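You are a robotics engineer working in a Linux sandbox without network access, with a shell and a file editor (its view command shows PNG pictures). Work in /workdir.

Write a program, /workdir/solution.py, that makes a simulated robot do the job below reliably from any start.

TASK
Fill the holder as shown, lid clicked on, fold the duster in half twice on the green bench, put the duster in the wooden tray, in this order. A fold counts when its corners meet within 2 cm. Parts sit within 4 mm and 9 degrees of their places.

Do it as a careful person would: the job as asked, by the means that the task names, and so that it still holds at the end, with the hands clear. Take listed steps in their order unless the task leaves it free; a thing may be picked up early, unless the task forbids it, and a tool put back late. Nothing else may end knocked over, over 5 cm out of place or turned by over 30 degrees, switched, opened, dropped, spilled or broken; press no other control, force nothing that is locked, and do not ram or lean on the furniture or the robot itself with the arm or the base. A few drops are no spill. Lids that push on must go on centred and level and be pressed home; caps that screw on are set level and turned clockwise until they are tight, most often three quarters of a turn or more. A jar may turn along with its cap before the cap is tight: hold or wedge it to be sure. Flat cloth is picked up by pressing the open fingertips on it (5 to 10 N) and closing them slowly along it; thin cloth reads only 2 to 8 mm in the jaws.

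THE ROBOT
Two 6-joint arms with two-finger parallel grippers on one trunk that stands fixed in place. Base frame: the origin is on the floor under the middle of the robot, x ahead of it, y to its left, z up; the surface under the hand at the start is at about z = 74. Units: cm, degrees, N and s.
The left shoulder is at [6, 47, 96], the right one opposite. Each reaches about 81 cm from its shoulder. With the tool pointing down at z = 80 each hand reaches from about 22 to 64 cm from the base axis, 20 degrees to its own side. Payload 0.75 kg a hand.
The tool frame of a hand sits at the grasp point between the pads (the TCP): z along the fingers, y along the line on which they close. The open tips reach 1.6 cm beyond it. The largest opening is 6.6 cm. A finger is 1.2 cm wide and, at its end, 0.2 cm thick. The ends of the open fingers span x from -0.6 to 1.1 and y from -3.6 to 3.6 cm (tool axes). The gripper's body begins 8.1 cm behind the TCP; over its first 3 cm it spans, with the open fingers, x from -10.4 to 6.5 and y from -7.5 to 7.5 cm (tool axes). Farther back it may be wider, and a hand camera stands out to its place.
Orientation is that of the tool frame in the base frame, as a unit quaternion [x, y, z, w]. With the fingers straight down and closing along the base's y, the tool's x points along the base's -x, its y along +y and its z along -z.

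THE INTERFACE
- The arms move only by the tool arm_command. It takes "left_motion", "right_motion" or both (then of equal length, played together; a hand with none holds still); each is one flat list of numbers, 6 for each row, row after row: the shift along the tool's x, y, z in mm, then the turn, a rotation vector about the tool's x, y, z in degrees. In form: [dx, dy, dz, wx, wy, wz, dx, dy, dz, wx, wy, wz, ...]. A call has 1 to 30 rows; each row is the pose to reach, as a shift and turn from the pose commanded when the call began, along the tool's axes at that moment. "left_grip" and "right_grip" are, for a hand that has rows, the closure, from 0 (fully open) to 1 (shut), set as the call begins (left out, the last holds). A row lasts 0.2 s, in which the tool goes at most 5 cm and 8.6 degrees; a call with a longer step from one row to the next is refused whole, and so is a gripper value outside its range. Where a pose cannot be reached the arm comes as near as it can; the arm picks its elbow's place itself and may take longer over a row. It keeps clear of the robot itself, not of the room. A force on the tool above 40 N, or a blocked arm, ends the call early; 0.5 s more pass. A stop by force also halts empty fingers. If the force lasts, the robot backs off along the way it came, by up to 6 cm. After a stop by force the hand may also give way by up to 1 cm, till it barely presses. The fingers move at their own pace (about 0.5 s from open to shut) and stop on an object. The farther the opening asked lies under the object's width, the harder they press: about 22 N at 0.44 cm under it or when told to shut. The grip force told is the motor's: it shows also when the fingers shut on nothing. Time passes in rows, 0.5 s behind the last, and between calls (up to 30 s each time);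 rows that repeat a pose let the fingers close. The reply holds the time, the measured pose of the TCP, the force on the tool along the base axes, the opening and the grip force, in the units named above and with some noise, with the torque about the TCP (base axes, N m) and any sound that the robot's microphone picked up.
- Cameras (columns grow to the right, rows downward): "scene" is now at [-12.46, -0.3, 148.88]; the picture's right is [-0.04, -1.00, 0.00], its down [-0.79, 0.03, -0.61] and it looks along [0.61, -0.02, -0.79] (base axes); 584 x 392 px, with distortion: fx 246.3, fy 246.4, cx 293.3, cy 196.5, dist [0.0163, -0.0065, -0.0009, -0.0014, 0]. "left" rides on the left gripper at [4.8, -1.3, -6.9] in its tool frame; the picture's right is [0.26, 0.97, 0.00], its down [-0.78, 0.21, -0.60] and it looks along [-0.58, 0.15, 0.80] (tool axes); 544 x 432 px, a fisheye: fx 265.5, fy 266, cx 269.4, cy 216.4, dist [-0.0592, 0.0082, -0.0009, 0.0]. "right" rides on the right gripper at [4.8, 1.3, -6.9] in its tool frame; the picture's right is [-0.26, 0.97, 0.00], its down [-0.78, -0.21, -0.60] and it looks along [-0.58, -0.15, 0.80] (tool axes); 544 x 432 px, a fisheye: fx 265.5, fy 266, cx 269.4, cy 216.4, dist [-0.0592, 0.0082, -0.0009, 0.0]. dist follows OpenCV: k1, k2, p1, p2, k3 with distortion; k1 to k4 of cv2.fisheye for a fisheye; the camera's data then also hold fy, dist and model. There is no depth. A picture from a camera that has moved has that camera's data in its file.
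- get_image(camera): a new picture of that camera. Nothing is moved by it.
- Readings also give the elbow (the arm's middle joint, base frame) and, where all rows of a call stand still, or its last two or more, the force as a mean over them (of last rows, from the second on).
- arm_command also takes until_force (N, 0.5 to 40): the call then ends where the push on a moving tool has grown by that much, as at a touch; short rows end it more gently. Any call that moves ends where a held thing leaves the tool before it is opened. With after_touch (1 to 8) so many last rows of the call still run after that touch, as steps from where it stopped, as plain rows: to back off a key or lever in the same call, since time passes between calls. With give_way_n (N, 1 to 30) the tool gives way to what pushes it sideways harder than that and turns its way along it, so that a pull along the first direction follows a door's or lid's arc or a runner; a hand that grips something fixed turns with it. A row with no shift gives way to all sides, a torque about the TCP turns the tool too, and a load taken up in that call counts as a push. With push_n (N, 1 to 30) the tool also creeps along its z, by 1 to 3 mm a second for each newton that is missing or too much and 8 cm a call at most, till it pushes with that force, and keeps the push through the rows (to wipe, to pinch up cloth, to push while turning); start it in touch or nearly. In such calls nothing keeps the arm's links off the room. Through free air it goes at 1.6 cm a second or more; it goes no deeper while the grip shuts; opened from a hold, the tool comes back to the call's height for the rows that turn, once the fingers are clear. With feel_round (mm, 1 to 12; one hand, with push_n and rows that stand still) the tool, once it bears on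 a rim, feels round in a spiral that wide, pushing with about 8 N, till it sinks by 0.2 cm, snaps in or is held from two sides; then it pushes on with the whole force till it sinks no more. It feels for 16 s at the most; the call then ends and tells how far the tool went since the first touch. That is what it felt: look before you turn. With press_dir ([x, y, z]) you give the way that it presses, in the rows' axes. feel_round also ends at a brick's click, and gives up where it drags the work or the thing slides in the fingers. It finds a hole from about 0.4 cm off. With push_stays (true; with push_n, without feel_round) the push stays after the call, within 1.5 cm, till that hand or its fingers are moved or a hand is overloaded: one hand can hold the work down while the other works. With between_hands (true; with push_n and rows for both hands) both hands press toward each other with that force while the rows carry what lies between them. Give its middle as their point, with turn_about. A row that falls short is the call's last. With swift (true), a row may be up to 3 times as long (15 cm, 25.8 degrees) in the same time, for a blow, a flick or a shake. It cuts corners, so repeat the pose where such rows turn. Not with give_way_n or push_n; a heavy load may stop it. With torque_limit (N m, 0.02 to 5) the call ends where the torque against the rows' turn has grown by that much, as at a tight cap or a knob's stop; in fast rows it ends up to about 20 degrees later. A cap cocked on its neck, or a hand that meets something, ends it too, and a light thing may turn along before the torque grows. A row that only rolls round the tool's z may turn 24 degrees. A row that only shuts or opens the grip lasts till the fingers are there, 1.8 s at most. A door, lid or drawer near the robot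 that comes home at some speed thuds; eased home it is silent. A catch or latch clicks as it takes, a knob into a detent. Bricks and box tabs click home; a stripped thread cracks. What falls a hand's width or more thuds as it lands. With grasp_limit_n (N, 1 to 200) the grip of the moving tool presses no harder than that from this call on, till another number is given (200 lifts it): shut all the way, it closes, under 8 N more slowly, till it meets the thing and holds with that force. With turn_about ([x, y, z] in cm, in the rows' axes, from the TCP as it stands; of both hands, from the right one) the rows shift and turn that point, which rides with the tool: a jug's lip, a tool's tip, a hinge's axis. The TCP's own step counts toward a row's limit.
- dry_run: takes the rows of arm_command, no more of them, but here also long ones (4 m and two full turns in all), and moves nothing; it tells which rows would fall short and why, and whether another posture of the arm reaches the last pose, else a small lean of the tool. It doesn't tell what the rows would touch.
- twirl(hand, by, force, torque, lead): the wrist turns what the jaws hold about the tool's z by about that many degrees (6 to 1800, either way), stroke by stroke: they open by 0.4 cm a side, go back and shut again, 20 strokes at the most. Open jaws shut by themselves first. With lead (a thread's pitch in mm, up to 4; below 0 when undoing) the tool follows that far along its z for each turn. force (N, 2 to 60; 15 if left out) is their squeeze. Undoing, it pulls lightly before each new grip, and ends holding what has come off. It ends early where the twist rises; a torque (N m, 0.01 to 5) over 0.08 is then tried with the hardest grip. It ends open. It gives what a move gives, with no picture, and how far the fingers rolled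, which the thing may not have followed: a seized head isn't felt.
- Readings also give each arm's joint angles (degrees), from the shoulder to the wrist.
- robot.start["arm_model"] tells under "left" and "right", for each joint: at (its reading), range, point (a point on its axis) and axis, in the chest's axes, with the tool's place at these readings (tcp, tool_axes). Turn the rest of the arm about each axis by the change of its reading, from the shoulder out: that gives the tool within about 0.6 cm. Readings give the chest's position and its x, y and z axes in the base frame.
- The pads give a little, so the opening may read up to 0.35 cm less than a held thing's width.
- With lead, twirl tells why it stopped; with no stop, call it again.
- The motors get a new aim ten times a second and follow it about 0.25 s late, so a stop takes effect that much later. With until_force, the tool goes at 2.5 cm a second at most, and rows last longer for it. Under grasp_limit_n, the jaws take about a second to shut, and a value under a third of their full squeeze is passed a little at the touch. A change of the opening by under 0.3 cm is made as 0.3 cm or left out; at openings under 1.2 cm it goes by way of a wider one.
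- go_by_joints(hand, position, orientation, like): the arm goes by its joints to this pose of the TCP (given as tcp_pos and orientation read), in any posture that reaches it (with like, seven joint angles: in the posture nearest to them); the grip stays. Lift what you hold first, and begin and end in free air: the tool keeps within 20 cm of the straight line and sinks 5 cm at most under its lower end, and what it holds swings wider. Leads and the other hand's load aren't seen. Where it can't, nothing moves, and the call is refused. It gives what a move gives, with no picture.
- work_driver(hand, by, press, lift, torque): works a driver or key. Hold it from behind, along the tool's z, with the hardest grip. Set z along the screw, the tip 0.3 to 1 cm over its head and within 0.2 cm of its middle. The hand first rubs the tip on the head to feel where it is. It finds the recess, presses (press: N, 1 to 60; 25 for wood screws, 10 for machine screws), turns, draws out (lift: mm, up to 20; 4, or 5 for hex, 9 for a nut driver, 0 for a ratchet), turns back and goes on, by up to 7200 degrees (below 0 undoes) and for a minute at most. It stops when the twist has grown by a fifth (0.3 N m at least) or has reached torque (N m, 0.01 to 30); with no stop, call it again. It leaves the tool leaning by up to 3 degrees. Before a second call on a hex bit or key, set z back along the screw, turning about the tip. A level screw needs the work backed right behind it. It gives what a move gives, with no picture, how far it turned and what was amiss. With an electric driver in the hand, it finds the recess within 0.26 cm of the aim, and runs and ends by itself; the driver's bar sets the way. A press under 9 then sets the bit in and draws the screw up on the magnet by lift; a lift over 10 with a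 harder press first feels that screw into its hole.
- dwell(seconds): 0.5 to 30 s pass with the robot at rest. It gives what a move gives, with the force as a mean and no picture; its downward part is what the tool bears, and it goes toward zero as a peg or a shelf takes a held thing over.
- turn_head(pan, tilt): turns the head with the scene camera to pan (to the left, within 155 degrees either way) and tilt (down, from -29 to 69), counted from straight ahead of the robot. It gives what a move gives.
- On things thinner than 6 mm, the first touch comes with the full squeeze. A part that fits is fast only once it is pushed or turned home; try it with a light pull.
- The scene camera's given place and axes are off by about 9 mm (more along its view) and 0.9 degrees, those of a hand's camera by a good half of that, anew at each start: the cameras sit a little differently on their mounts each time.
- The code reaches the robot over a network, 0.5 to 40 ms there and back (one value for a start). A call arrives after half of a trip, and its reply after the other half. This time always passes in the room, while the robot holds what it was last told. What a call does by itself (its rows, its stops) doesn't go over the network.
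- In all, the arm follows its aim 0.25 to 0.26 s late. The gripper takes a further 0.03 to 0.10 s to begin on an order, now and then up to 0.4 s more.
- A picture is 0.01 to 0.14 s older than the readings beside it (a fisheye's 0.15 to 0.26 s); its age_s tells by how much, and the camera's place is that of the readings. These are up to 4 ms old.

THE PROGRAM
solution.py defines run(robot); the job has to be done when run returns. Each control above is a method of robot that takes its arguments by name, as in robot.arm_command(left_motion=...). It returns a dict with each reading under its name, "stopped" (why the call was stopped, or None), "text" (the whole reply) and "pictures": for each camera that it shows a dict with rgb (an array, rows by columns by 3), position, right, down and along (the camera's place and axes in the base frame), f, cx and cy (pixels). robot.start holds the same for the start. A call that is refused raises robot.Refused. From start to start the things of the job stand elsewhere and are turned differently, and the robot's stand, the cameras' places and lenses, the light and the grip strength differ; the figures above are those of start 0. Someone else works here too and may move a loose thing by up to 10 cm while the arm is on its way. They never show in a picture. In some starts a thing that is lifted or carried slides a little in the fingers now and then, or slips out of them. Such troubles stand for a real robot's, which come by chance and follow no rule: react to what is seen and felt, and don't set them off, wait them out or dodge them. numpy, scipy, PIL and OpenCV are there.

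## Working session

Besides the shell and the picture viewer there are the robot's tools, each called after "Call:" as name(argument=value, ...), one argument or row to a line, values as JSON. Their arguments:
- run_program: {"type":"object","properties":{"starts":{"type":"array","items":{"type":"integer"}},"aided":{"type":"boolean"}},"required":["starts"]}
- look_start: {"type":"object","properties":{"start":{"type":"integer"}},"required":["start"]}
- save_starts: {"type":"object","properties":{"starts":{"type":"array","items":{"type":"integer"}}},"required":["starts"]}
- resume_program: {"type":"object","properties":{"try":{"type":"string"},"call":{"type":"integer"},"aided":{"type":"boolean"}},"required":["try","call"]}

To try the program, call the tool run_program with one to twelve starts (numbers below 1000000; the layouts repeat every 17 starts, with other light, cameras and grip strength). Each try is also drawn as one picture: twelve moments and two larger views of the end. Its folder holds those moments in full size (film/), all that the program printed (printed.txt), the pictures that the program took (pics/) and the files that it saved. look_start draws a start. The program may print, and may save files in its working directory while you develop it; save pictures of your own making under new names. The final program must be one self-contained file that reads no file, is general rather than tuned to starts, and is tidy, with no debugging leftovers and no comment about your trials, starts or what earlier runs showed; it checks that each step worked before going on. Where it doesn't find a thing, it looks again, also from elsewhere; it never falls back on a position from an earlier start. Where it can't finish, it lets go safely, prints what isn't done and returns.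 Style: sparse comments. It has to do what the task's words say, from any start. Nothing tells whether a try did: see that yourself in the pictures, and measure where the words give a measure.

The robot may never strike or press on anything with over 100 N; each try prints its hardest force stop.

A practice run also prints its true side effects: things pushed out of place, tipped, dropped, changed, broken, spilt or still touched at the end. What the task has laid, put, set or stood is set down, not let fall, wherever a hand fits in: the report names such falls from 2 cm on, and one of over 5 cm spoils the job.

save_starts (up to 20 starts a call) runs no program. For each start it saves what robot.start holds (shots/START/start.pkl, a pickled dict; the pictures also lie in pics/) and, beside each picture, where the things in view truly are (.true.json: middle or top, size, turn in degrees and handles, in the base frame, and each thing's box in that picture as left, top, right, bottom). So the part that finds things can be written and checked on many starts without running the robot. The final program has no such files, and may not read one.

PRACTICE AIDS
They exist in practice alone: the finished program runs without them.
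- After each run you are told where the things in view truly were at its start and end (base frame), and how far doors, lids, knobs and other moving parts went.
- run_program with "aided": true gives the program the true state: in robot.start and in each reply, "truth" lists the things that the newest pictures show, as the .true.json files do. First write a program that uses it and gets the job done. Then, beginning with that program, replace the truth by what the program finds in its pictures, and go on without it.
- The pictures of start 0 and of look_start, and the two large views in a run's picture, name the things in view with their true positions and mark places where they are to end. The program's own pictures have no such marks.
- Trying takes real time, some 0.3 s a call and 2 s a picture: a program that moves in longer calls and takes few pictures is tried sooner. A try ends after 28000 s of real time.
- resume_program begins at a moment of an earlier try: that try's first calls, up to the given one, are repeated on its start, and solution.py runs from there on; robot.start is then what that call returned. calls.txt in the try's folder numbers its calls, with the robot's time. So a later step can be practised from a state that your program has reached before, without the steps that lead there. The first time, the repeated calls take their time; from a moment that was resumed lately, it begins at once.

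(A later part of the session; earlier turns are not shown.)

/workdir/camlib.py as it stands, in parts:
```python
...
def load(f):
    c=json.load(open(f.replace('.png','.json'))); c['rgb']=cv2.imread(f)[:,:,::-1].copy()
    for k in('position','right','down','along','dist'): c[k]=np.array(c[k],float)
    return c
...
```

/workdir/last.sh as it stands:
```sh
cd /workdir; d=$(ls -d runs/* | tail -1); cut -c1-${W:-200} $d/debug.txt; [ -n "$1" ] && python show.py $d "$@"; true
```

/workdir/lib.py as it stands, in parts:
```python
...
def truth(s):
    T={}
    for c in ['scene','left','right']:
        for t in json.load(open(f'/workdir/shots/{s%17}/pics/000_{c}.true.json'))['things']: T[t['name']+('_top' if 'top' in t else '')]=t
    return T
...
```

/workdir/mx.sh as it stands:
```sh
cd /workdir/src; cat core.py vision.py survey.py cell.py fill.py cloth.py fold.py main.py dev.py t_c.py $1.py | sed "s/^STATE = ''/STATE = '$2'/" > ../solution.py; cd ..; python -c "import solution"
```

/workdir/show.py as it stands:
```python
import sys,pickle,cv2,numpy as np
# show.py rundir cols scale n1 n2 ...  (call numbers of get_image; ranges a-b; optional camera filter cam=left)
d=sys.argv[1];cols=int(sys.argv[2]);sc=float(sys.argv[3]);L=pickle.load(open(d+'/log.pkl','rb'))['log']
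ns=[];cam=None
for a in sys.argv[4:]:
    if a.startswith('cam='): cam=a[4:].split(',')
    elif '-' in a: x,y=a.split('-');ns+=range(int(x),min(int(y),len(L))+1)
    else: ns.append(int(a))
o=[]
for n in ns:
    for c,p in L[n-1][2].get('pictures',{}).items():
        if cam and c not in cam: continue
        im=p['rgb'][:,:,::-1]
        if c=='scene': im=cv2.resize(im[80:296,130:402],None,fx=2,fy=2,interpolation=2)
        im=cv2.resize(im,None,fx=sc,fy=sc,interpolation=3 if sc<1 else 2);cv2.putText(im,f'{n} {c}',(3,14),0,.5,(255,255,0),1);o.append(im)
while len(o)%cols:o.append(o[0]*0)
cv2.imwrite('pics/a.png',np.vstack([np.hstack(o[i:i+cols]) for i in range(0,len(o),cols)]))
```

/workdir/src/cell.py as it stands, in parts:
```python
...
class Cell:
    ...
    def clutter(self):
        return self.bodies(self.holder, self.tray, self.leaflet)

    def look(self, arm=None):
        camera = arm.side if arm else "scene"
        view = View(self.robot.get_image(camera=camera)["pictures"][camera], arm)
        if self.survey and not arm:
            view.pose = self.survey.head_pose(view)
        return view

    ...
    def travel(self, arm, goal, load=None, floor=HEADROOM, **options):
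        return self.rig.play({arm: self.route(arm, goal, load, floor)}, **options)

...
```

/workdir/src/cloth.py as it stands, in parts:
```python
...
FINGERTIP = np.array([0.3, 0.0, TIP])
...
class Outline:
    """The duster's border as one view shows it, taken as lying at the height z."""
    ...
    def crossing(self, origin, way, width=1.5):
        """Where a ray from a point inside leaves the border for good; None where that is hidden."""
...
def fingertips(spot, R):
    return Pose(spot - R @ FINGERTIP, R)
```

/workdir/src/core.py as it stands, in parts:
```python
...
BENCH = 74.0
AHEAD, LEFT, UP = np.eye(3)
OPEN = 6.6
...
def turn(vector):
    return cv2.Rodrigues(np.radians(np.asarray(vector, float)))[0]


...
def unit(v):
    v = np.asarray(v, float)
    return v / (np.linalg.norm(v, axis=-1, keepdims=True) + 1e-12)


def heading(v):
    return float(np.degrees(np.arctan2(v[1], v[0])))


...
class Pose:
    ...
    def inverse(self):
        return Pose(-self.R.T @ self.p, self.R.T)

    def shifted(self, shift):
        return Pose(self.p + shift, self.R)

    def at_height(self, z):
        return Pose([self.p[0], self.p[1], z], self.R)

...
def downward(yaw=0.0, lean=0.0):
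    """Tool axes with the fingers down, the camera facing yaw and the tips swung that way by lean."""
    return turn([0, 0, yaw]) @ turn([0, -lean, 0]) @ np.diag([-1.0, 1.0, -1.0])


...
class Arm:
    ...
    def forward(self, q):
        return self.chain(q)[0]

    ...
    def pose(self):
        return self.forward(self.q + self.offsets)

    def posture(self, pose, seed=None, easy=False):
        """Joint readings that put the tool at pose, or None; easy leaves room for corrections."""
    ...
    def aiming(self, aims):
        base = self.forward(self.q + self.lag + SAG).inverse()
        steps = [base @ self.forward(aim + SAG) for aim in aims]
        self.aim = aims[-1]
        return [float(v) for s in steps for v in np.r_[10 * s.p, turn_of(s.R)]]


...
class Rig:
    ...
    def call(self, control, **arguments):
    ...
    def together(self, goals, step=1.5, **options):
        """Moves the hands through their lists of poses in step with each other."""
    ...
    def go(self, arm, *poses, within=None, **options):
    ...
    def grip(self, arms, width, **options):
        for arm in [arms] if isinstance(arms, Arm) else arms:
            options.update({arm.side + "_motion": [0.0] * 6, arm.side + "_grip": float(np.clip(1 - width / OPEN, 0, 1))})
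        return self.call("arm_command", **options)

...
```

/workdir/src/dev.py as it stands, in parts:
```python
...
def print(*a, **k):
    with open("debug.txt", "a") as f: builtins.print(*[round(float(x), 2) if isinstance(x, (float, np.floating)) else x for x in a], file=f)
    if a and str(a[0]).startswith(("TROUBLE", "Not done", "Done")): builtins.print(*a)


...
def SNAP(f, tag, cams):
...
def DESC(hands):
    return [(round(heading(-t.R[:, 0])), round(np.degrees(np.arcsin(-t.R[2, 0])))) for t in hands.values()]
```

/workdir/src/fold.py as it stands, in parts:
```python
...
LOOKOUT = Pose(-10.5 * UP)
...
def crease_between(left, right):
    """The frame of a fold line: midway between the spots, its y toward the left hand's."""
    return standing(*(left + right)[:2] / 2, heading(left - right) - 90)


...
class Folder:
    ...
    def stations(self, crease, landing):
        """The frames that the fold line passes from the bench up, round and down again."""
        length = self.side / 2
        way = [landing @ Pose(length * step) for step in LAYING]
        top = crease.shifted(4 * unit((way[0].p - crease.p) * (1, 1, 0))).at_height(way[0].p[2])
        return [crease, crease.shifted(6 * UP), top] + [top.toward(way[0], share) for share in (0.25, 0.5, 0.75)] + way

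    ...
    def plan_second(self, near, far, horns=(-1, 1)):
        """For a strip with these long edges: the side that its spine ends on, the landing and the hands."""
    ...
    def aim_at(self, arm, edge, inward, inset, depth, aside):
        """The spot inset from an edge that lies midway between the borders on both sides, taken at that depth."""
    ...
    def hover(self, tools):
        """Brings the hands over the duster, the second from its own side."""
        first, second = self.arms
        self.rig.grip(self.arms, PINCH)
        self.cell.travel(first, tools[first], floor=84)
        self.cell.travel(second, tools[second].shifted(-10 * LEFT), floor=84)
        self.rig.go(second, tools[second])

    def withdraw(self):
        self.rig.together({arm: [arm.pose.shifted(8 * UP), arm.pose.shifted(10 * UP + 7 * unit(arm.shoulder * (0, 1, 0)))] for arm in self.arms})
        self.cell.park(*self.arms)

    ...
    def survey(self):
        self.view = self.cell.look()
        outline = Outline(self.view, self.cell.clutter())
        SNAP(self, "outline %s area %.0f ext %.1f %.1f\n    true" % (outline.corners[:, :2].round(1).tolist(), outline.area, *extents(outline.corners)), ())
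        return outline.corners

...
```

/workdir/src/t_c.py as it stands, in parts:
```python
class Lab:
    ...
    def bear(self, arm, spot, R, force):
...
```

```bash
cd /workdir && ls states && cat > src/g.py <<'EOF'

def G(f, tag, cams=('scene',)):
    spy = f.cell.robot
    for c in cams: spy.get_image(camera=c)
    d = spy.truth['duster']; C = np.array(d['own_corners']); D = np.linalg.norm(C[:, None] - C, axis=2)
    print(spy.n, tag, 'x', C[:, 0], 'y', C[:, 1], 'z', C[:, 2] - 74, 'top %.1f' % (d['top_z'] - 74), 'w', f.left.width, f.right.width, 'take %.1f %.1f' % (34.4 - D[0, 1], 34.2 - D[2, 3]), 'all %.1f' % D.max())
EOF
sed -i 's/dev.py t_c.py \$1.py/dev.py t_c.py g.py $1.py/' mx.sh && cat > src/e21.py <<'EOF'

def scoop(f, arm, rim, inward, Rm, W=5.0, out=0.5, follow=1.0):
    rig = f.rig
    tool = fingertips(rim + (W / 2 - out) * inward, Rm)
    rig.grip(arm, W)
    rig.go(arm, tool.shifted(2.5 * UP)); f.bear(arm, tool, 7); G(f, 'borne', (arm.side,))
    q0, aim0 = arm.q, arm.aim
    for w in (4.0, 3.0, 2.0, 0):
        s = follow * (W - max(w, 0.6)) / 2
        q = arm.posture(arm.forward(q0 + arm.offsets).shifted(s * inward), q0)
        lead = arm.posture(arm.forward(q0 + arm.offsets).shifted(0.7 * follow * inward), q0) - q0
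        aim = aim0 + q - q0 + lead
        rig.call('arm_command', **{arm.side + '_motion': arm.aiming([aim] * 3), arm.side + '_grip': 1 - w / OPEN}, grasp_limit_n=30); arm.lag = arm.aim - arm.q
        print(w, arm.width, 'inner tip', (arm.pose(FINGERTIP) - rim) @ inward + arm.width / 2, 'z', arm.pose(FINGERTIP)[2] - 74, arm.force)
        G(f, 'closing', (arm.side,))
    rig.grip(arm, 0)

def exp(lab, L, R, rig):
    f = Folder(lab.cell); f.side = 34.3; cell = lab.cell
    C = f.survey()
    inward = unit(C[2:].mean(0) - C[:2].mean(0))
    Rm = downward(heading(inward) - 90, 0)
    rig.grip(L, 5.0); cell.travel(L, fingertips(C[:2].mean(0) + 2 * inward, Rm) @ LOOKOUT, floor=84)
    rim = Outline(cell.look(L), cell.clutter()).crossing(C[:2].mean(0) + 3 * inward, -inward, 2.0); print(rim)
    scoop(f, L, rim, inward, Rm)
    g = L.pose
    rig.go(L, g.shifted(4 * UP), step=1.5); G(f, 'up4', ('left',))
    rig.go(L, g.shifted(10 * UP), step=1.5); G(f, 'up10', ('left', 'scene'))
    rig.go(L, g.shifted(16 * UP), step=1.5); G(f, 'up16', ('left', 'scene'))
EOF
sh mx.sh e21 4
```

```text
13.pkl
14.pkl
22.pkl
3.pkl
4.pkl
6.pkl
s14_f1.pkl
s14_f2.pkl
```

Call:
resume_program(
  try="044_start4",
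  call=242,
  aided=true,
)

```text
start 4: the program ran to its end; ended at 449 s after 25 calls; force stops 0; side effects: duster is still touched; picture: runs/050_start4/film.png
truly, at the start (base frame, cm): polish tin middle [45.1, 20.2, 76.1], turned 174.0 degrees; lemon oil bottle middle [28.2, 36.7, 78.7], turned 114.0 degrees; round wax brush middle [55.0, 48.4, 79.6], turned 48.0 degrees; pale filler stick middle [42.3, 38.7, 77.1], turned -110.0 degrees; dark filler stick middle [47.3, 27.7, 77.1], turned 65.0 degrees; red lid middle [36.2, 23.6, 74.6], turned 104.0 degrees; duster middle [43.7, -6.0, 74.0], its own corners [[26.7, 12.4, 74.1], [25.7, -22.0, 74.1], [59.9, -23.5, 74.1], [60.7, 10.7, 74.1]], 100% lying open; green bench top [65.0, -3.0, 74.0], turned -90.0 degrees; wooden tray top [55.1, -39.1, 74.5], turned -94.0 degrees
truly, at the end (base frame, cm): polish tin middle [55.1, 38.5, 77.1], turned -134.0 degrees; lemon oil bottle middle [55.0, 31.8, 79.7], turned 164.0 degrees; round wax brush middle [55.1, 26.4, 80.6], turned 99.0 degrees; pale filler stick middle [53.0, 21.6, 78.1], turned -91.0 degrees; dark filler stick middle [57.0, 21.6, 78.1], turned 90.0 degrees; red lid middle [55.1, 38.5, 78.8], turned 154.0 degrees; duster middle [35.4, -5.5, 76.3], its own corners [[24.8, 0.7, 74.1], [28.4, -9.9, 74.1], [28.8, -22.1, 74.1], [29.6, 11.3, 74.1]], 43% lying open; green bench top [65.0, -3.0, 74.0], turned -90.0 degrees; wooden tray top [55.1, -39.1, 74.5], turned -94.0 degrees; wooden tray middle [55.1, -39.1, 75.5], turned -94.0 degrees
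TROUBLE the left hand can't reach [32.7 -5.1 92. ]
```

```bash
cd /workdir && sh last.sh 4 0.8 1-40 cam=left
```

```text
1 outline [[29.8, 12.8], [29.2, -21.5], [46.8, -22.5], [47.2, 11.5]] area 606 ext 17.5 34.1
    true [[29.4,12.7,74.2],[29.2,-21.7,74.2],[29.5,-22.2],[30.0,12.0]] top 75.4 w 3.32 3.35 pairs 0.9 all 34.9
[28.75 -4.33 74.  ]
   bear 0 [-0.02  0.07  0.4 ] tilt -0.07 F [-1.26  1.82  6.56]
11 borne x [29.4 29.2 29.5 30. ] y [ 12.7 -21.7 -22.2  12. ] z [0.2 0.2 0.1 0.1] top 1.4 w 5.02 3.35 take -0.0 -0.0 all 34.9
4.0 3.97 inner tip 4.49 z 0.42 [-2.93  4.77  9.83]
13 closing x [29.2 28.9 29.2 29.9] y [ 12.6 -21.6 -22.1  11.9] z [0.2 0.2 0.1 0.1] top 1.4 w 3.97 3.35 take 0.2 0.2 all 34.7
3.0 2.83 inner tip 4.37 z 0.4 [-3.41  5.16  8.78]
15 closing x [29.2 28.9 29.2 29.8] y [ 12.5 -21.6 -22.1  11.9] z [0.2 0.2 0.1 0.1] top 1.4 w 2.83 3.35 take 0.3 0.2 all 34.6
2.0 1.81 inner tip 4.32 z 0.39 [-3.51  4.2   9.46]
17 closing x [28.9 27.9 29.2 29.7] y [ 11.9 -19.8 -22.1  11.4] z [0.1 0.1 0.1 0.1] top 1.7 w 1.81 3.35 take 2.7 0.7 all 34.0
0 0.19 inner tip 4.09 z 0.39 [-3.83  4.79  9.18]
19 closing x [28.1 27.6 28.8 29.5] y [ 10.5 -18.9 -22.1  11.2] z [0.1 0.2 0.1 0.1] top 2.0 w 0.19 3.35 take 5.0 0.9 all 33.3
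22 up4 x [27.2 27.3 28.8 29.5] y [  9.2 -16.9 -22.1  11.2] z [0.1 0.1 0.1 0.1] top 5.3 w 0.19 3.35 take 8.3 0.9 all 33.3
25 up10 x [24.8 28.4 28.8 29.6] y [  0.7  -9.9 -22.1  11.3] z [0.1 0.1 0.1 0.1] top 11.7 w 0.19 3.35 take 23.2 0.8 all 33.4
TROUBLE the left hand can't reach [32.7 -5.1 92. ]
```

View /workdir/pics/a.png

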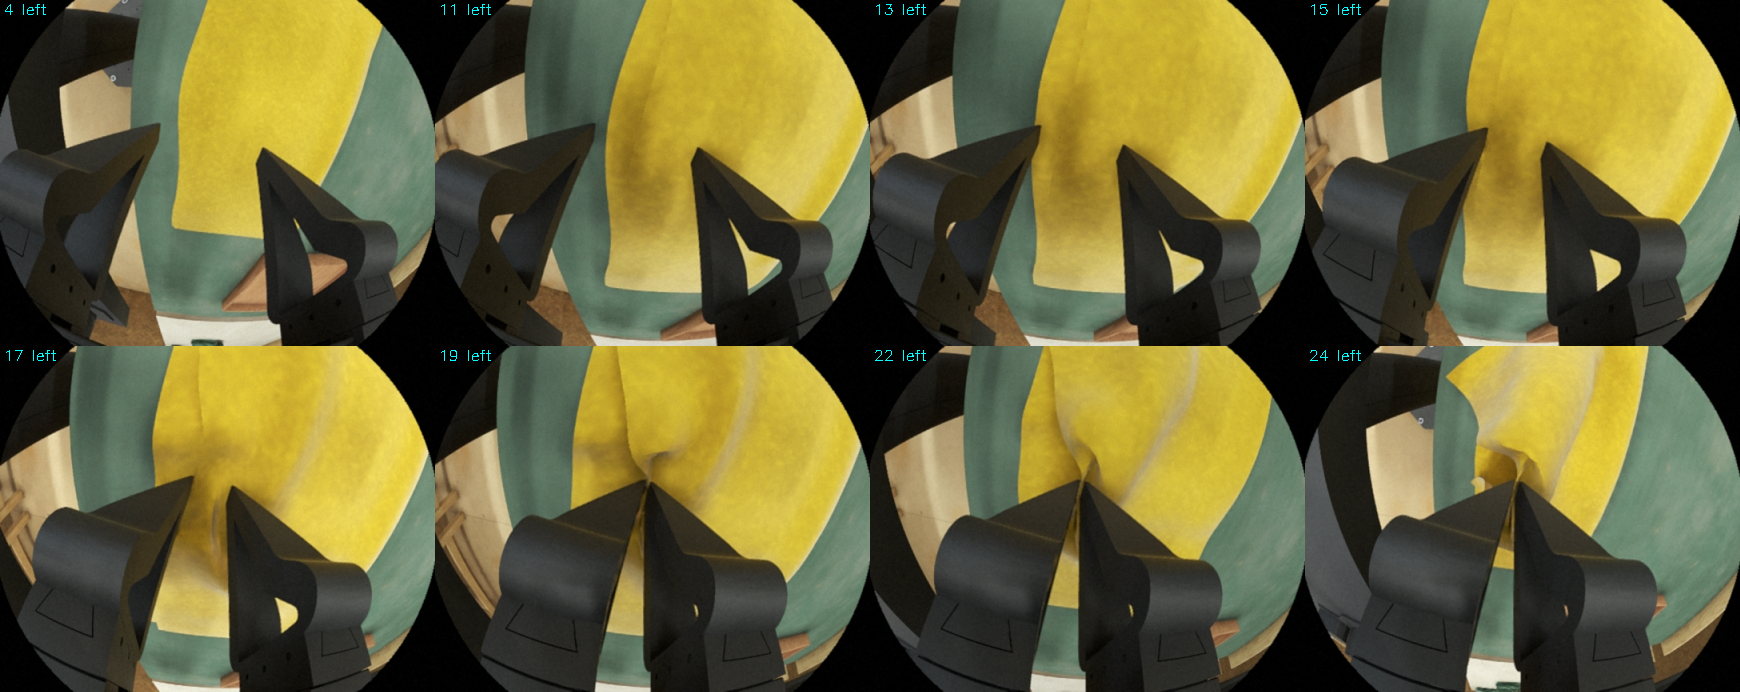

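```bash
cd /workdir && cp runs/049_start14/filled.pkl states/c14.pkl && cp runs/049_start11/filled.pkl states/c11.pkl && python - <<'EOF'
import json,glob
for s in range(17):
    T=json.load(open(glob.glob(f'shots/{s}/pics/*scene.true.json')[0]))
    T=T if isinstance(T,list) else T.get('things',T)
    b=[t for t in T if t['name']=='green bench'][0]; d=[t for t in T if t['name']=='duster'][0]; tr=[t for t in T if t['name']=='wooden tray'][0]
    print(s,b.get('top'),b.get('size'),d.get('centre'),tr.get('top') or tr.get('centre'))
EOF
cat > src/e22.py <<'EOF'

def exp(lab, L, R, rig):
    f = Folder(lab.cell); f.side = 34.3
    E = lab.cell.holder.pose.p[0] - 31
    tips = [a.pose(FINGERTIP) for a in (L, R)]; print(tips, 'edge', E)
    cr = crease_between(*tips).at_height(np.mean(tips, 0)[2]); hands = {a: cr.inverse() @ a.pose for a in (L, R)}
    def to(*pts, snap=True):
        r = rig.together({a: [Pose([x, -5, BENCH + z]) @ hands[a] for x, z in pts] for a in (L, R)})
        if snap:
            lab.cell.look(); C = np.array(lab.spy.truth['duster']['own_corners']); D = np.linalg.norm(C[:, None] - C, axis=2)
            print(lab.spy.n, np.round(pts[-1], 1), 'x', C[:, 0], 'y', C[:, 1], 'z', C[:, 2] - 74, 'all %.1f' % D.max(), 'w', L.width, R.width, 'off %.1f' % max(np.linalg.norm(a.pose.p - (Pose([pts[-1][0], -5, BENCH + pts[-1][1]]) @ hands[a]).p) for a in (L, R)))
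    def again(x): to((40, 9), (34, 18.5), (x, 18), snap=False); to((x, 18))
    print('edge drag'); to((E - 2.5, 18), (E - 2.5, 10)); to((E + 3, 9)); to((E + 9, 7)); to((E + 16, 4)); to((45, 0.7))
    again(E - 2.5); print('edge drag high'); to((E - 2.5, 12)); to((E + 9, 11.5)); to((E + 15, 8)); to((43, 4), (45, 0.7))
    again(25.7); print('broom'); to((25.7, 14.2), (33.6, 13.8)); to((38.2, 11), (41.6, 7)); to((43.7, 3), (44.7, 0.7))
    rig.grip((L, R), 3.3); SNAP(f, 'open', ()); f.withdraw(); f.survey()
EOF
sh mx.sh e22 c14
```

```text
0 [65.0, -3.0, 74.0] [128.0, 80.0] [49.1, -3.8, 74.0] [45.5, -36.4, 74.5]
1 [70.0, -8.0, 74.0] [128.0, 80.0] [55.4, -4.8, 74.0] [57.9, -45.8, 74.5]
2 [70.0, -8.0, 74.0] [128.0, 80.0] [56.7, -9.5, 74.0] [47.2, -46.2, 74.5]
3 [60.0, 2.0, 74.0] [128.0, 80.0] [39.9, 1.3, 74.0] [47.4, -35.8, 75.5]
4 [65.0, -3.0, 74.0] [128.0, 80.0] [43.7, -6.0, 74.0] [55.1, -39.1, 74.5]
5 [70.0, -18.0, 74.0] [128.0, 80.0] [49.4, -19.0, 74.0] [45.8, -51.6, 74.5]
6 [65.0, -3.0, 74.0] [128.0, 80.0] [49.3, -4.4, 74.0] [52.8, -41.4, 74.5]
7 [65.0, -13.0, 74.0] [128.0, 80.0] [45.6, -12.7, 74.0] [41.0, -50.3, 74.5]
8 [65.0, -3.0, 74.0] [128.0, 80.0] [47.6, -4.9, 74.0] [55.9, -43.3, 74.5]
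9 [65.0, -3.0, 74.0] [128.0, 80.0] [44.3, -3.4, 74.0] [55.9, -44.2, 74.5]
10 [65.0, -13.0, 74.0] [128.0, 80.0] [47.2, -11.3, 74.0] [47.5, -51.8, 74.5]
11 [65.0, 2.0, 74.0] [128.0, 80.0] [42.2, 2.1, 74.0] [51.3, -38.0, 74.5]
12 [60.0, -3.0, 74.0] [128.0, 80.0] [40.2, -0.9, 74.0] [51.3, -44.4, 74.5]
13 [65.0, 7.0, 74.0] [128.0, 80.0] [43.5, 4.9, 74.0] [48.6, -33.5, 74.5]
14 [65.0, -3.0, 74.0] [128.0, 80.0] [47.0, -3.1, 74.0] [44.2, -36.3, 74.5]
15 [70.0, -8.0, 74.0] [128.0, 80.0] [49.2, -9.6, 74.1] [56.8, -42.1, 74.5]
16 [65.0, -8.0, 74.0] [128.0, 80.0] [47.0, -8.1, 74.0] [50.7, -43.2, 74.5]
```

Call:
resume_program(
  try="049_start14",
  call=94,
  aided=true,
)

```text
start 14: the program ran to its end; ended at 271 s after 36 calls; force stops 0; side effects: none; picture: runs/051_start14/film.png
truly, at the start (base frame, cm): polish tin middle [42.9, 17.9, 76.1], turned -173.0 degrees; lemon oil bottle middle [39.8, 43.7, 78.7], turned 147.0 degrees; round wax brush middle [44.9, 34.7, 79.6], turned -68.0 degrees; pale filler stick middle [45.1, 24.0, 77.1], turned -115.0 degrees; dark filler stick middle [28.2, 32.2, 77.1], turned -125.0 degrees; red lid middle [37.4, 34.0, 74.6], turned -174.0 degrees; duster middle [47.0, -3.1, 74.0], its own corners [[29.7, 14.9, 74.1], [29.4, -19.5, 74.1], [63.5, -20.3, 74.1], [63.8, 14.0, 74.1]], 100% lying open; green bench top [65.0, -3.0, 74.0], turned -90.0 degrees; wooden tray top [44.2, -36.3, 74.5], turned -78.0 degrees
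truly, at the end (base frame, cm): polish tin middle [42.9, 17.9, 76.1], turned -173.0 degrees; lemon oil bottle middle [39.8, 43.7, 78.7], turned 147.0 degrees; round wax brush middle [44.9, 34.7, 79.6], turned -68.0 degrees; pale filler stick middle [45.1, 24.0, 77.1], turned -115.0 degrees; dark filler stick middle [28.2, 32.2, 77.1], turned -125.0 degrees; red lid middle [37.4, 34.0, 74.6], turned -174.0 degrees; duster middle [37.4, -5.4, 74.4], its own corners [[30.0, 3.8, 74.1], [28.3, 0.7, 74.3], [29.2, 2.8, 74.3], [29.7, 2.8, 74.2]], 27% lying open; green bench top [65.0, -3.0, 74.0], turned -90.0 degrees; wooden tray top [44.2, -36.3, 74.5], turned -78.0 degrees; wooden tray middle [44.2, -36.3, 75.5], turned -78.0 degrees
```

```bash
cd /workdir && sh last.sh 5 0.7 1-60 cam=scene
```

```text
[array([25.4 ,  2.01, 92.39]), array([ 25.56, -11.81,  92.53])] edge 24.37
edge drag
2 [21.9 10. ] x [23.5 20.1 20.7 23.3] y [2.7 1.8 2.4 1.5] z [-5.6 -5.6 -5.7 -5.4] all 3.5 w 0.21 0.21 off 0.3
4 [27.4  9. ] x [24.4 22.4 23.  24.2] y [2.3 1.1 1.9 1.1] z [-5.8 -6.2 -6.  -5.6] all 2.4 w 0.21 0.21 off 0.2
6 [33.4  7. ] x [21.8 20.8 21.3 21.8] y [3.6 2.3 3.2 2.5] z [-0.7 -1.2 -0.9 -0.8] all 1.7 w 0.21 0.21 off 0.1
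8 [40.4  4. ] x [27.3 26.  26.7 27.2] y [3.9 2.7 3.5 2.8] z [0.1 0.4 0.3 0.2] all 1.8 w 0.21 0.21 off 0.1
10 [45.   0.7] x [29.8 28.9 29.4 29.8] y [3.8 1.2 2.8 2.7] z [0.1 0.4 0.3 0.2] all 2.8 w 0.21 0.21 off 0.2
13 [21.9 18. ] x [21.7 19.3 19.4 21.8] y [3.1 1.2 2.8 2.4] z [2.  1.9 2.6 2.2] all 3.1 w 0.21 0.21 off 0.1
edge drag high
15 [21.9 12. ] x [21.8 19.2 19.6 21.7] y [3.  1.1 2.9 2.3] z [-3.9 -3.9 -3.3 -3.6] all 3.2 w 0.21 0.21 off 0.2
17 [33.4 11.5] x [26.1 24.8 26.  25.9] y [4.  2.3 3.7 3.1] z [0.1 0.3 0.3 0.2] all 2.1 w 0.21 0.21 off 0.2
19 [39.4  8. ] x [28.4 27.3 28.4 28.3] y [4.1 2.3 3.8 3.1] z [0.1 0.4 0.3 0.2] all 2.1 w 0.21 0.21 off 0.2
21 [45.   0.7] x [29.6 28.6 29.4 29.6] y [3.6 0.7 2.5 2.6] z [0.1 0.4 0.2 0.2] all 3.1 w 0.21 0.21 off 0.3
24 [25.7 18. ] x [25.6 23.2 24.  25.5] y [3.1 1.3 3.3 2.8] z [1.8 1.8 2.3 2.1] all 3.0 w 0.21 0.21 off 0.3
broom
26 [33.6 13.8] x [29.4 27.2 28.2 29. ] y [3.5 1.4 3.1 2.6] z [0.1 0.1 0.1 0.1] all 3.0 w 0.21 0.21 off 0.2
28 [41.6  7. ] x [30.  28.1 29.1 29.7] y [3.7 1.5 3.2 2.7] z [0.1 0.4 0.3 0.2] all 2.9 w 0.21 0.21 off 0.1
30 [44.7  0.7] x [30.  28.2 29.1 29.7] y [3.7 0.4 2.5 2.6] z [0.1 0.3 0.3 0.2] all 3.8 w 0.21 0.21 off 0.3
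32 open [[29.9,3.7],[28.2,0.6,74.3],[29.1,2.7,74.3],[29.6,2.7,74.2]] top 76.4 w 3.31 3.29 pairs 2.3 all 3.5
36 outline [[29.5, 2.8], [30.0, -15.2], [46.8, -13.2], [46.5, 2.2]] area 315 ext 16.9 16.8
    true [[30.0,3.8],[28.3,0.7,74.3],[29.2,2.8,74.3],[29.7,2.8,74.2]] top 76.3 w 3.31 3.31 pairs 2.3 all 3.5
```

View /workdir/pics/a.png

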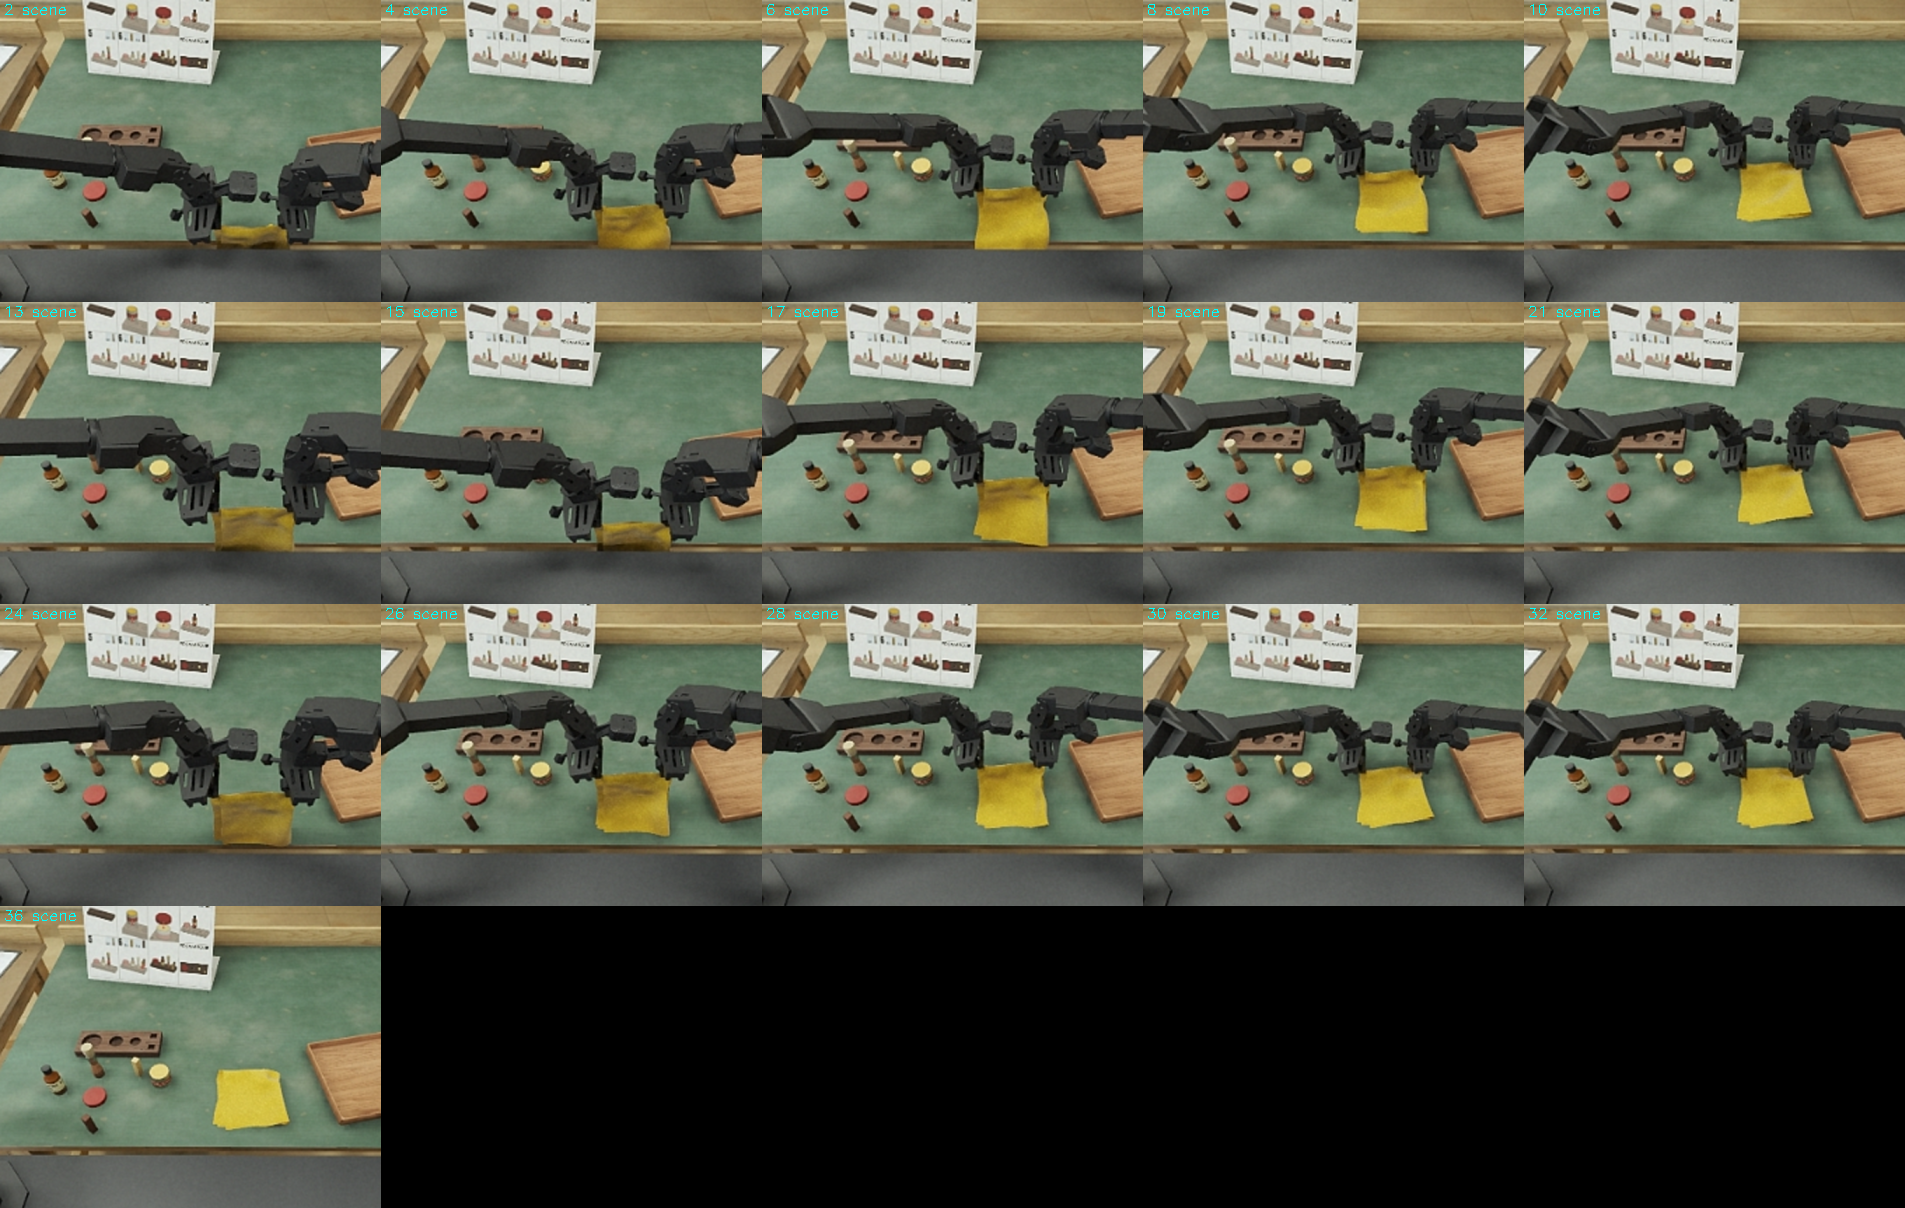

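```bash
cd /workdir && cat >> src/g.py <<'EOF'


class Lay:
    def __init__(self, lab, f, y=-5):
        self.lab, self.f, self.y = lab, f, y
        L, R = lab.L, lab.R
        tips = [a.pose(FINGERTIP) for a in (L, R)]
        cr = crease_between(*tips).at_height(np.mean(tips, 0)[2]); self.hands = {a: cr.inverse() @ a.pose for a in (L, R)}
        self.E = lab.cell.holder.pose.p[0] - 31

    def log(self, tag, cam='scene'):
        lab = self.lab; lab.spy.get_image(camera=cam)
        d = lab.spy.truth['duster']; C = np.array(d['own_corners']); D = np.linalg.norm(C[:, None] - C, axis=2)
        print(lab.spy.n, tag, 'c3', C[3], 'x', (C - C[3])[:3, 0], 'y', (C - C[3])[:3, 1], 'z', (C - C[3])[:3, 2], 'all %.1f' % D.max(), 'w', lab.L.width, lab.R.width, 'top %.1f' % (d['top_z'] - 74))

    def to(self, *pts, snap=True):
        self.lab.rig.together({a: [Pose([p[0], self.y, BENCH + p[1]], turn([0, p[2] if len(p) > 2 else 0, p[3] if len(p) > 3 else 0])) @ h for p in pts] for a, h in self.hands.items()})
        if snap: self.log(np.round(pts[-1], 1))

    def again(self, x): self.to((40, 9), (34, 18.5), (x, 18))

    def drag(self, h=4):
        E = self.E
        self.to((E - 2.5, 18), (E - 2.5, 10), (E + 3, 9), (E + 9, 7.5), (43, h))
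EOF
cat > src/e23.py <<'EOF'

def exp(lab, L, R, rig):
    f = Folder(lab.cell); f.side = 34.3
    y = Lay(lab, f); y.drag(4)
    rig.grip((L, R), 3.3); y.log('open'); f.withdraw(); y.log('end')
EOF
sh mx.sh e23 c14
```

```text
(no output)
```

Call:
resume_program(
  try="049_start14",
  call=94,
  aided=true,
)

```text
start 14: the program ran to its end; ended at 233 s after 8 calls; force stops 0; side effects: none; picture: runs/052_start14/film.png
truly, at the start (base frame, cm): polish tin middle [42.9, 17.9, 76.1], turned -173.0 degrees; lemon oil bottle middle [39.8, 43.7, 78.7], turned 147.0 degrees; round wax brush middle [44.9, 34.7, 79.6], turned -68.0 degrees; pale filler stick middle [45.1, 24.0, 77.1], turned -115.0 degrees; dark filler stick middle [28.2, 32.2, 77.1], turned -125.0 degrees; red lid middle [37.4, 34.0, 74.6], turned -174.0 degrees; duster middle [47.0, -3.1, 74.0], its own corners [[29.7, 14.9, 74.1], [29.4, -19.5, 74.1], [63.5, -20.3, 74.1], [63.8, 14.0, 74.1]], 100% lying open; green bench top [65.0, -3.0, 74.0], turned -90.0 degrees; wooden tray top [44.2, -36.3, 74.5], turned -78.0 degrees
truly, at the end (base frame, cm): polish tin middle [42.9, 17.9, 76.1], turned -173.0 degrees; lemon oil bottle middle [39.8, 43.7, 78.7], turned 147.0 degrees; round wax brush middle [44.9, 34.7, 79.6], turned -68.0 degrees; pale filler stick middle [45.1, 24.0, 77.1], turned -115.0 degrees; dark filler stick middle [28.2, 32.2, 77.1], turned -125.0 degrees; red lid middle [37.4, 34.0, 74.6], turned -174.0 degrees; duster middle [37.4, -4.8, 74.6], its own corners [[29.9, 4.1, 74.1], [28.8, 3.0, 74.4], [29.4, 3.7, 74.3], [29.8, 3.0, 74.2]], 26% lying open; green bench top [65.0, -3.0, 74.0], turned -90.0 degrees; wooden tray top [44.2,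 -36.3, 74.5], turned -78.0 degrees; wooden tray middle [44.2, -36.3, 75.5], turned -78.0 degrees
```

```bash
cd /workdir && sh last.sh; cat >> src/g.py <<'EOF'


def hold2(lab, f, stroke=1.3, inset=1.2, far_inset=3.0, lean=None, spread=0.0, opening=None, asides=(-0.35, -0.1)):
    rig = lab.rig
    corners = f.survey()
    horn, landing, hands = f.plan_second(corners[:2], corners[2:]); print(horn, landing.p, DESC(hands))
    near, far = f.arms[::-horn]
    if lean is not None: hands[near] = fingertips(hands[near](FINGERTIP), downward(heading(-hands[near].R[:, 0]), lean))
    edges = [corners[:2], corners[2:]][::-horn]; insets = [(inset, 2.0, asides[0]), (far_inset, 6.5, asides[1])][::-horn]
    spots = [hands[arm](FINGERTIP) for arm in f.arms]
    f.hover({arm: hands[arm] @ LOOKOUT for arm in f.arms})
    if opening: rig.grip(f.arms, opening)
    inwards = [unit(spots[1] - spots[0]), unit(spots[0] - spots[1])]
    spots = [f.aim_at(*row, *how) for *row, how in zip(f.arms, edges, inwards, insets)]
    tools = {arm: fingertips(spot, hands[arm].R) for arm, spot in zip(f.arms, spots)}
    inward = dict(zip(f.arms, inwards))
    if stroke:
        rig.go(far, tools[far] @ Pose(-2.5 * UP)); f.bear(far, tools[far], 5)
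        before = far.pose.p
        rig.together({far: [far.pose.shifted(-stroke * share * inward[far] - 0.25 * UP) for share in (0.1, 1)]}, step=0.4, pressing=True)
        print('stroked', far.pose.p - before, far.force); G(f, 'stroked', (near.side,))
        tools[far] = tools[far].shifted((far.pose.p - before) * (1, 1, 0))
        rig.go(far, far.pose.shifted(1.5 * UP))
    rig.together({arm: [tool @ Pose(-2.5 * UP)] for arm, tool in tools.items()})
    for arm in f.arms: f.bear(arm, tools[arm])
    G(f, 'borne', (near.side,))
    rig.grip(f.arms, 0, grasp_limit_n=30)
    G(f, 'pinched', (near.side,))
    crease = crease_between(*[tools[a](FINGERTIP) for a in f.arms])
    hands = {arm: crease.inverse() @ tool.shifted(-spread / 2 * inward[arm]) for arm, tool in tools.items()}
    frames = f.stations(crease, landing)
    def carry(frames): rig.together({arm: [frame @ hands[arm] for frame in frames] for arm in f.arms})
    carry([crease.shifted(6 * UP)]); G(f, 'up6', ('left', 'right'))
    carry(frames[2:-6])
    y = Lay(lab, f, landing.p[1]); y.log('hanging')
    return y
EOF
cat > src/e24.py <<'EOF'

def exp(lab, L, R, rig):
    f = Folder(lab.cell); f.side = 34.3
    y = hold2(lab, f); y.drag(4); y.to((45, 0.7))
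    rig.grip((L, R), 3.3); y.log('open'); f.withdraw(); y.log('end')
EOF
sh mx.sh e24 c14
```

```text
2 [43  4] c3 [29.8  3.  74.2] x [ 0.1 -0.9 -0.4] y [1.1 0.  0.7] z [-0.1  0.2  0.1] all 1.5 w 0.21 0.21 top 5.2
4 open c3 [29.8  3.  74.2] x [ 0.1 -1.  -0.4] y [1.1 0.  0.7] z [-0.1  0.2  0.1] all 1.6 w 3.31 3.31 top 2.5
8 end c3 [29.8  3.  74.2] x [ 0.1 -1.  -0.4] y [1.1 0.  0.7] z [-0.1  0.2  0.1] all 1.6 w 3.31 3.31 top 2.5
```

Call:
resume_program(
  try="049_start14",
  call=69,
  aided=true,
)

```text
start 14: the program ran to its end; ended at 238 s after 38 calls; force stops 0; side effects: none; picture: runs/053_start14/film.png
truly, at the start (base frame, cm): polish tin middle [42.9, 17.9, 76.1], turned -173.0 degrees; lemon oil bottle middle [39.8, 43.7, 78.7], turned 147.0 degrees; round wax brush middle [44.9, 34.7, 79.6], turned -68.0 degrees; pale filler stick middle [45.1, 24.0, 77.1], turned -115.0 degrees; dark filler stick middle [28.2, 32.2, 77.1], turned -125.0 degrees; red lid middle [37.4, 34.0, 74.6], turned -174.0 degrees; duster middle [47.0, -3.1, 74.0], its own corners [[29.7, 14.9, 74.1], [29.4, -19.5, 74.1], [63.5, -20.3, 74.1], [63.8, 14.0, 74.1]], 100% lying open; green bench top [65.0, -3.0, 74.0], turned -90.0 degrees; wooden tray top [44.2, -36.3, 74.5], turned -78.0 degrees
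truly, at the end (base frame, cm): polish tin middle [42.9, 17.9, 76.1], turned -173.0 degrees; lemon oil bottle middle [39.8, 43.7, 78.7], turned 147.0 degrees; round wax brush middle [44.9, 34.7, 79.6], turned -68.0 degrees; pale filler stick middle [45.1, 24.0, 77.1], turned -115.0 degrees; dark filler stick middle [28.2, 32.2, 77.1], turned -125.0 degrees; red lid middle [37.4, 34.0, 74.6], turned -174.0 degrees; duster middle [35.5, -11.0, 74.8], its own corners [[25.1, -7.8, 74.1], [25.9, -6.4, 74.2], [23.0, -11.7, 73.9], [31.7, -11.2, 74.0]], 28% lying open; green bench top [65.0, -3.0, 74.0], turned -90.0 degrees; wooden tray top [44.2, -36.3, 74.5], turned -78.0 degrees; wooden tray middle [44.2, -36.3, 75.5], turned -78.0 degrees
```

```bash
cd /workdir && sh last.sh 5 0.7 1-60
```

```text
1 outline [[29.5, 13.5], [29.8, -20.8], [47.8, -21.0], [47.2, 12.8]] area 621 ext 17.9 34.0
    true [[29.6,14.7],[29.7,-19.7,74.2],[30.4,-20.3],[30.4,13.9]] top 75.6 w 3.31 3.31 pairs 1.1 all 35.0
-1 [29.62 -5.   74.  ] [(-2, 18), (-2, 0)]
  left ends [ 31.15 -20.72  32.12  13.98] 34.71 spot [30.67 -3.7 ]
  right ends [ 41.48  13.12  40.53 -20.78] 33.92 spot [43.51 -4.  ]
   bear 0 [ 0.13 -0.01  0.12] tilt 0.15 F [0.83 1.61 5.31]
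stroked [1.22 0.23 0.  ] [0.7 1.1 3.3]
12 stroked x [30.3 30.9 31.6 31.1] y [ 14.6 -19.3 -19.9  13.8] z [0.1 0.1 0.1 0.1] top 1.6 w 4.5 4.5 take 0.5 0.5 all 34.5
   bear 0 [ 0.13 -0.06  0.15] tilt -0.07 F [-0.58 -0.24  7.7 ]
   bear 0 [0.01 0.02 0.11] tilt 0.06 F [-1.26 -1.39  6.77]
20 borne x [30.3 30.9 31.6 31.1] y [ 14.6 -19.3 -19.9  13.8] z [0.1 0.1 0.1 0.1] top 1.6 w 4.5 4.5 take 0.5 0.5 all 34.5
22 pinched x [30.8 33.2 33.8 30.9] y [ 13.3 -19.7 -20.6  12.2] z [0.1 0.2 0.1 0.1] top 2.3 w 0.0 0.72 take 1.3 1.3 all 34.0
   #23 'stopped in row 4 (left hand): the held thing left the tool 
25 up6 x [31.7 34.1 34.7 31.7] y [ 12.9 -19.6 -20.6  11.8] z [0.1 0.2 0.1 0.1] top 5.5 w 0.0 0.19 take 1.8 1.7 all 33.6
28 hanging c3 [ 35.  -13.2  74.1] x [ -3.5 -11.   -9.3] y [ 6.8  3.2 -1.7] z [0. 0. 0.] all 11.5 w 0.0 0.17 top 18.9
30 [43  4] c3 [ 30.6 -11.3  74. ] x [-6.5 -6.1 -8.7] y [ 3.4  4.8 -0.6] z [ 0.1  0.1 -1. ] all 8.8 w 0.0 0.17 top 5.1
32 [45.   0.7] c3 [ 31.7 -11.2  74. ] x [-6.5 -5.7 -8.5] y [ 3.3  4.7 -0.6] z [0.1 0.1 0. ] all 8.5 w 0.0 0.19 top 3.8
34 open c3 [ 31.7 -11.2  74. ] x [-6.6 -5.8 -8.7] y [ 3.4  4.8 -0.5] z [ 0.1  0.2 -0.1] all 8.7 w 3.31 3.29 top 3.3
38 end c3 [ 31.7 -11.2  74. ] x [-6.6 -5.8 -8.7] y [ 3.4  4.8 -0.5] z [ 0.1  0.2 -0.1] all 8.7 w 3.31 3.29 top 3.3
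```

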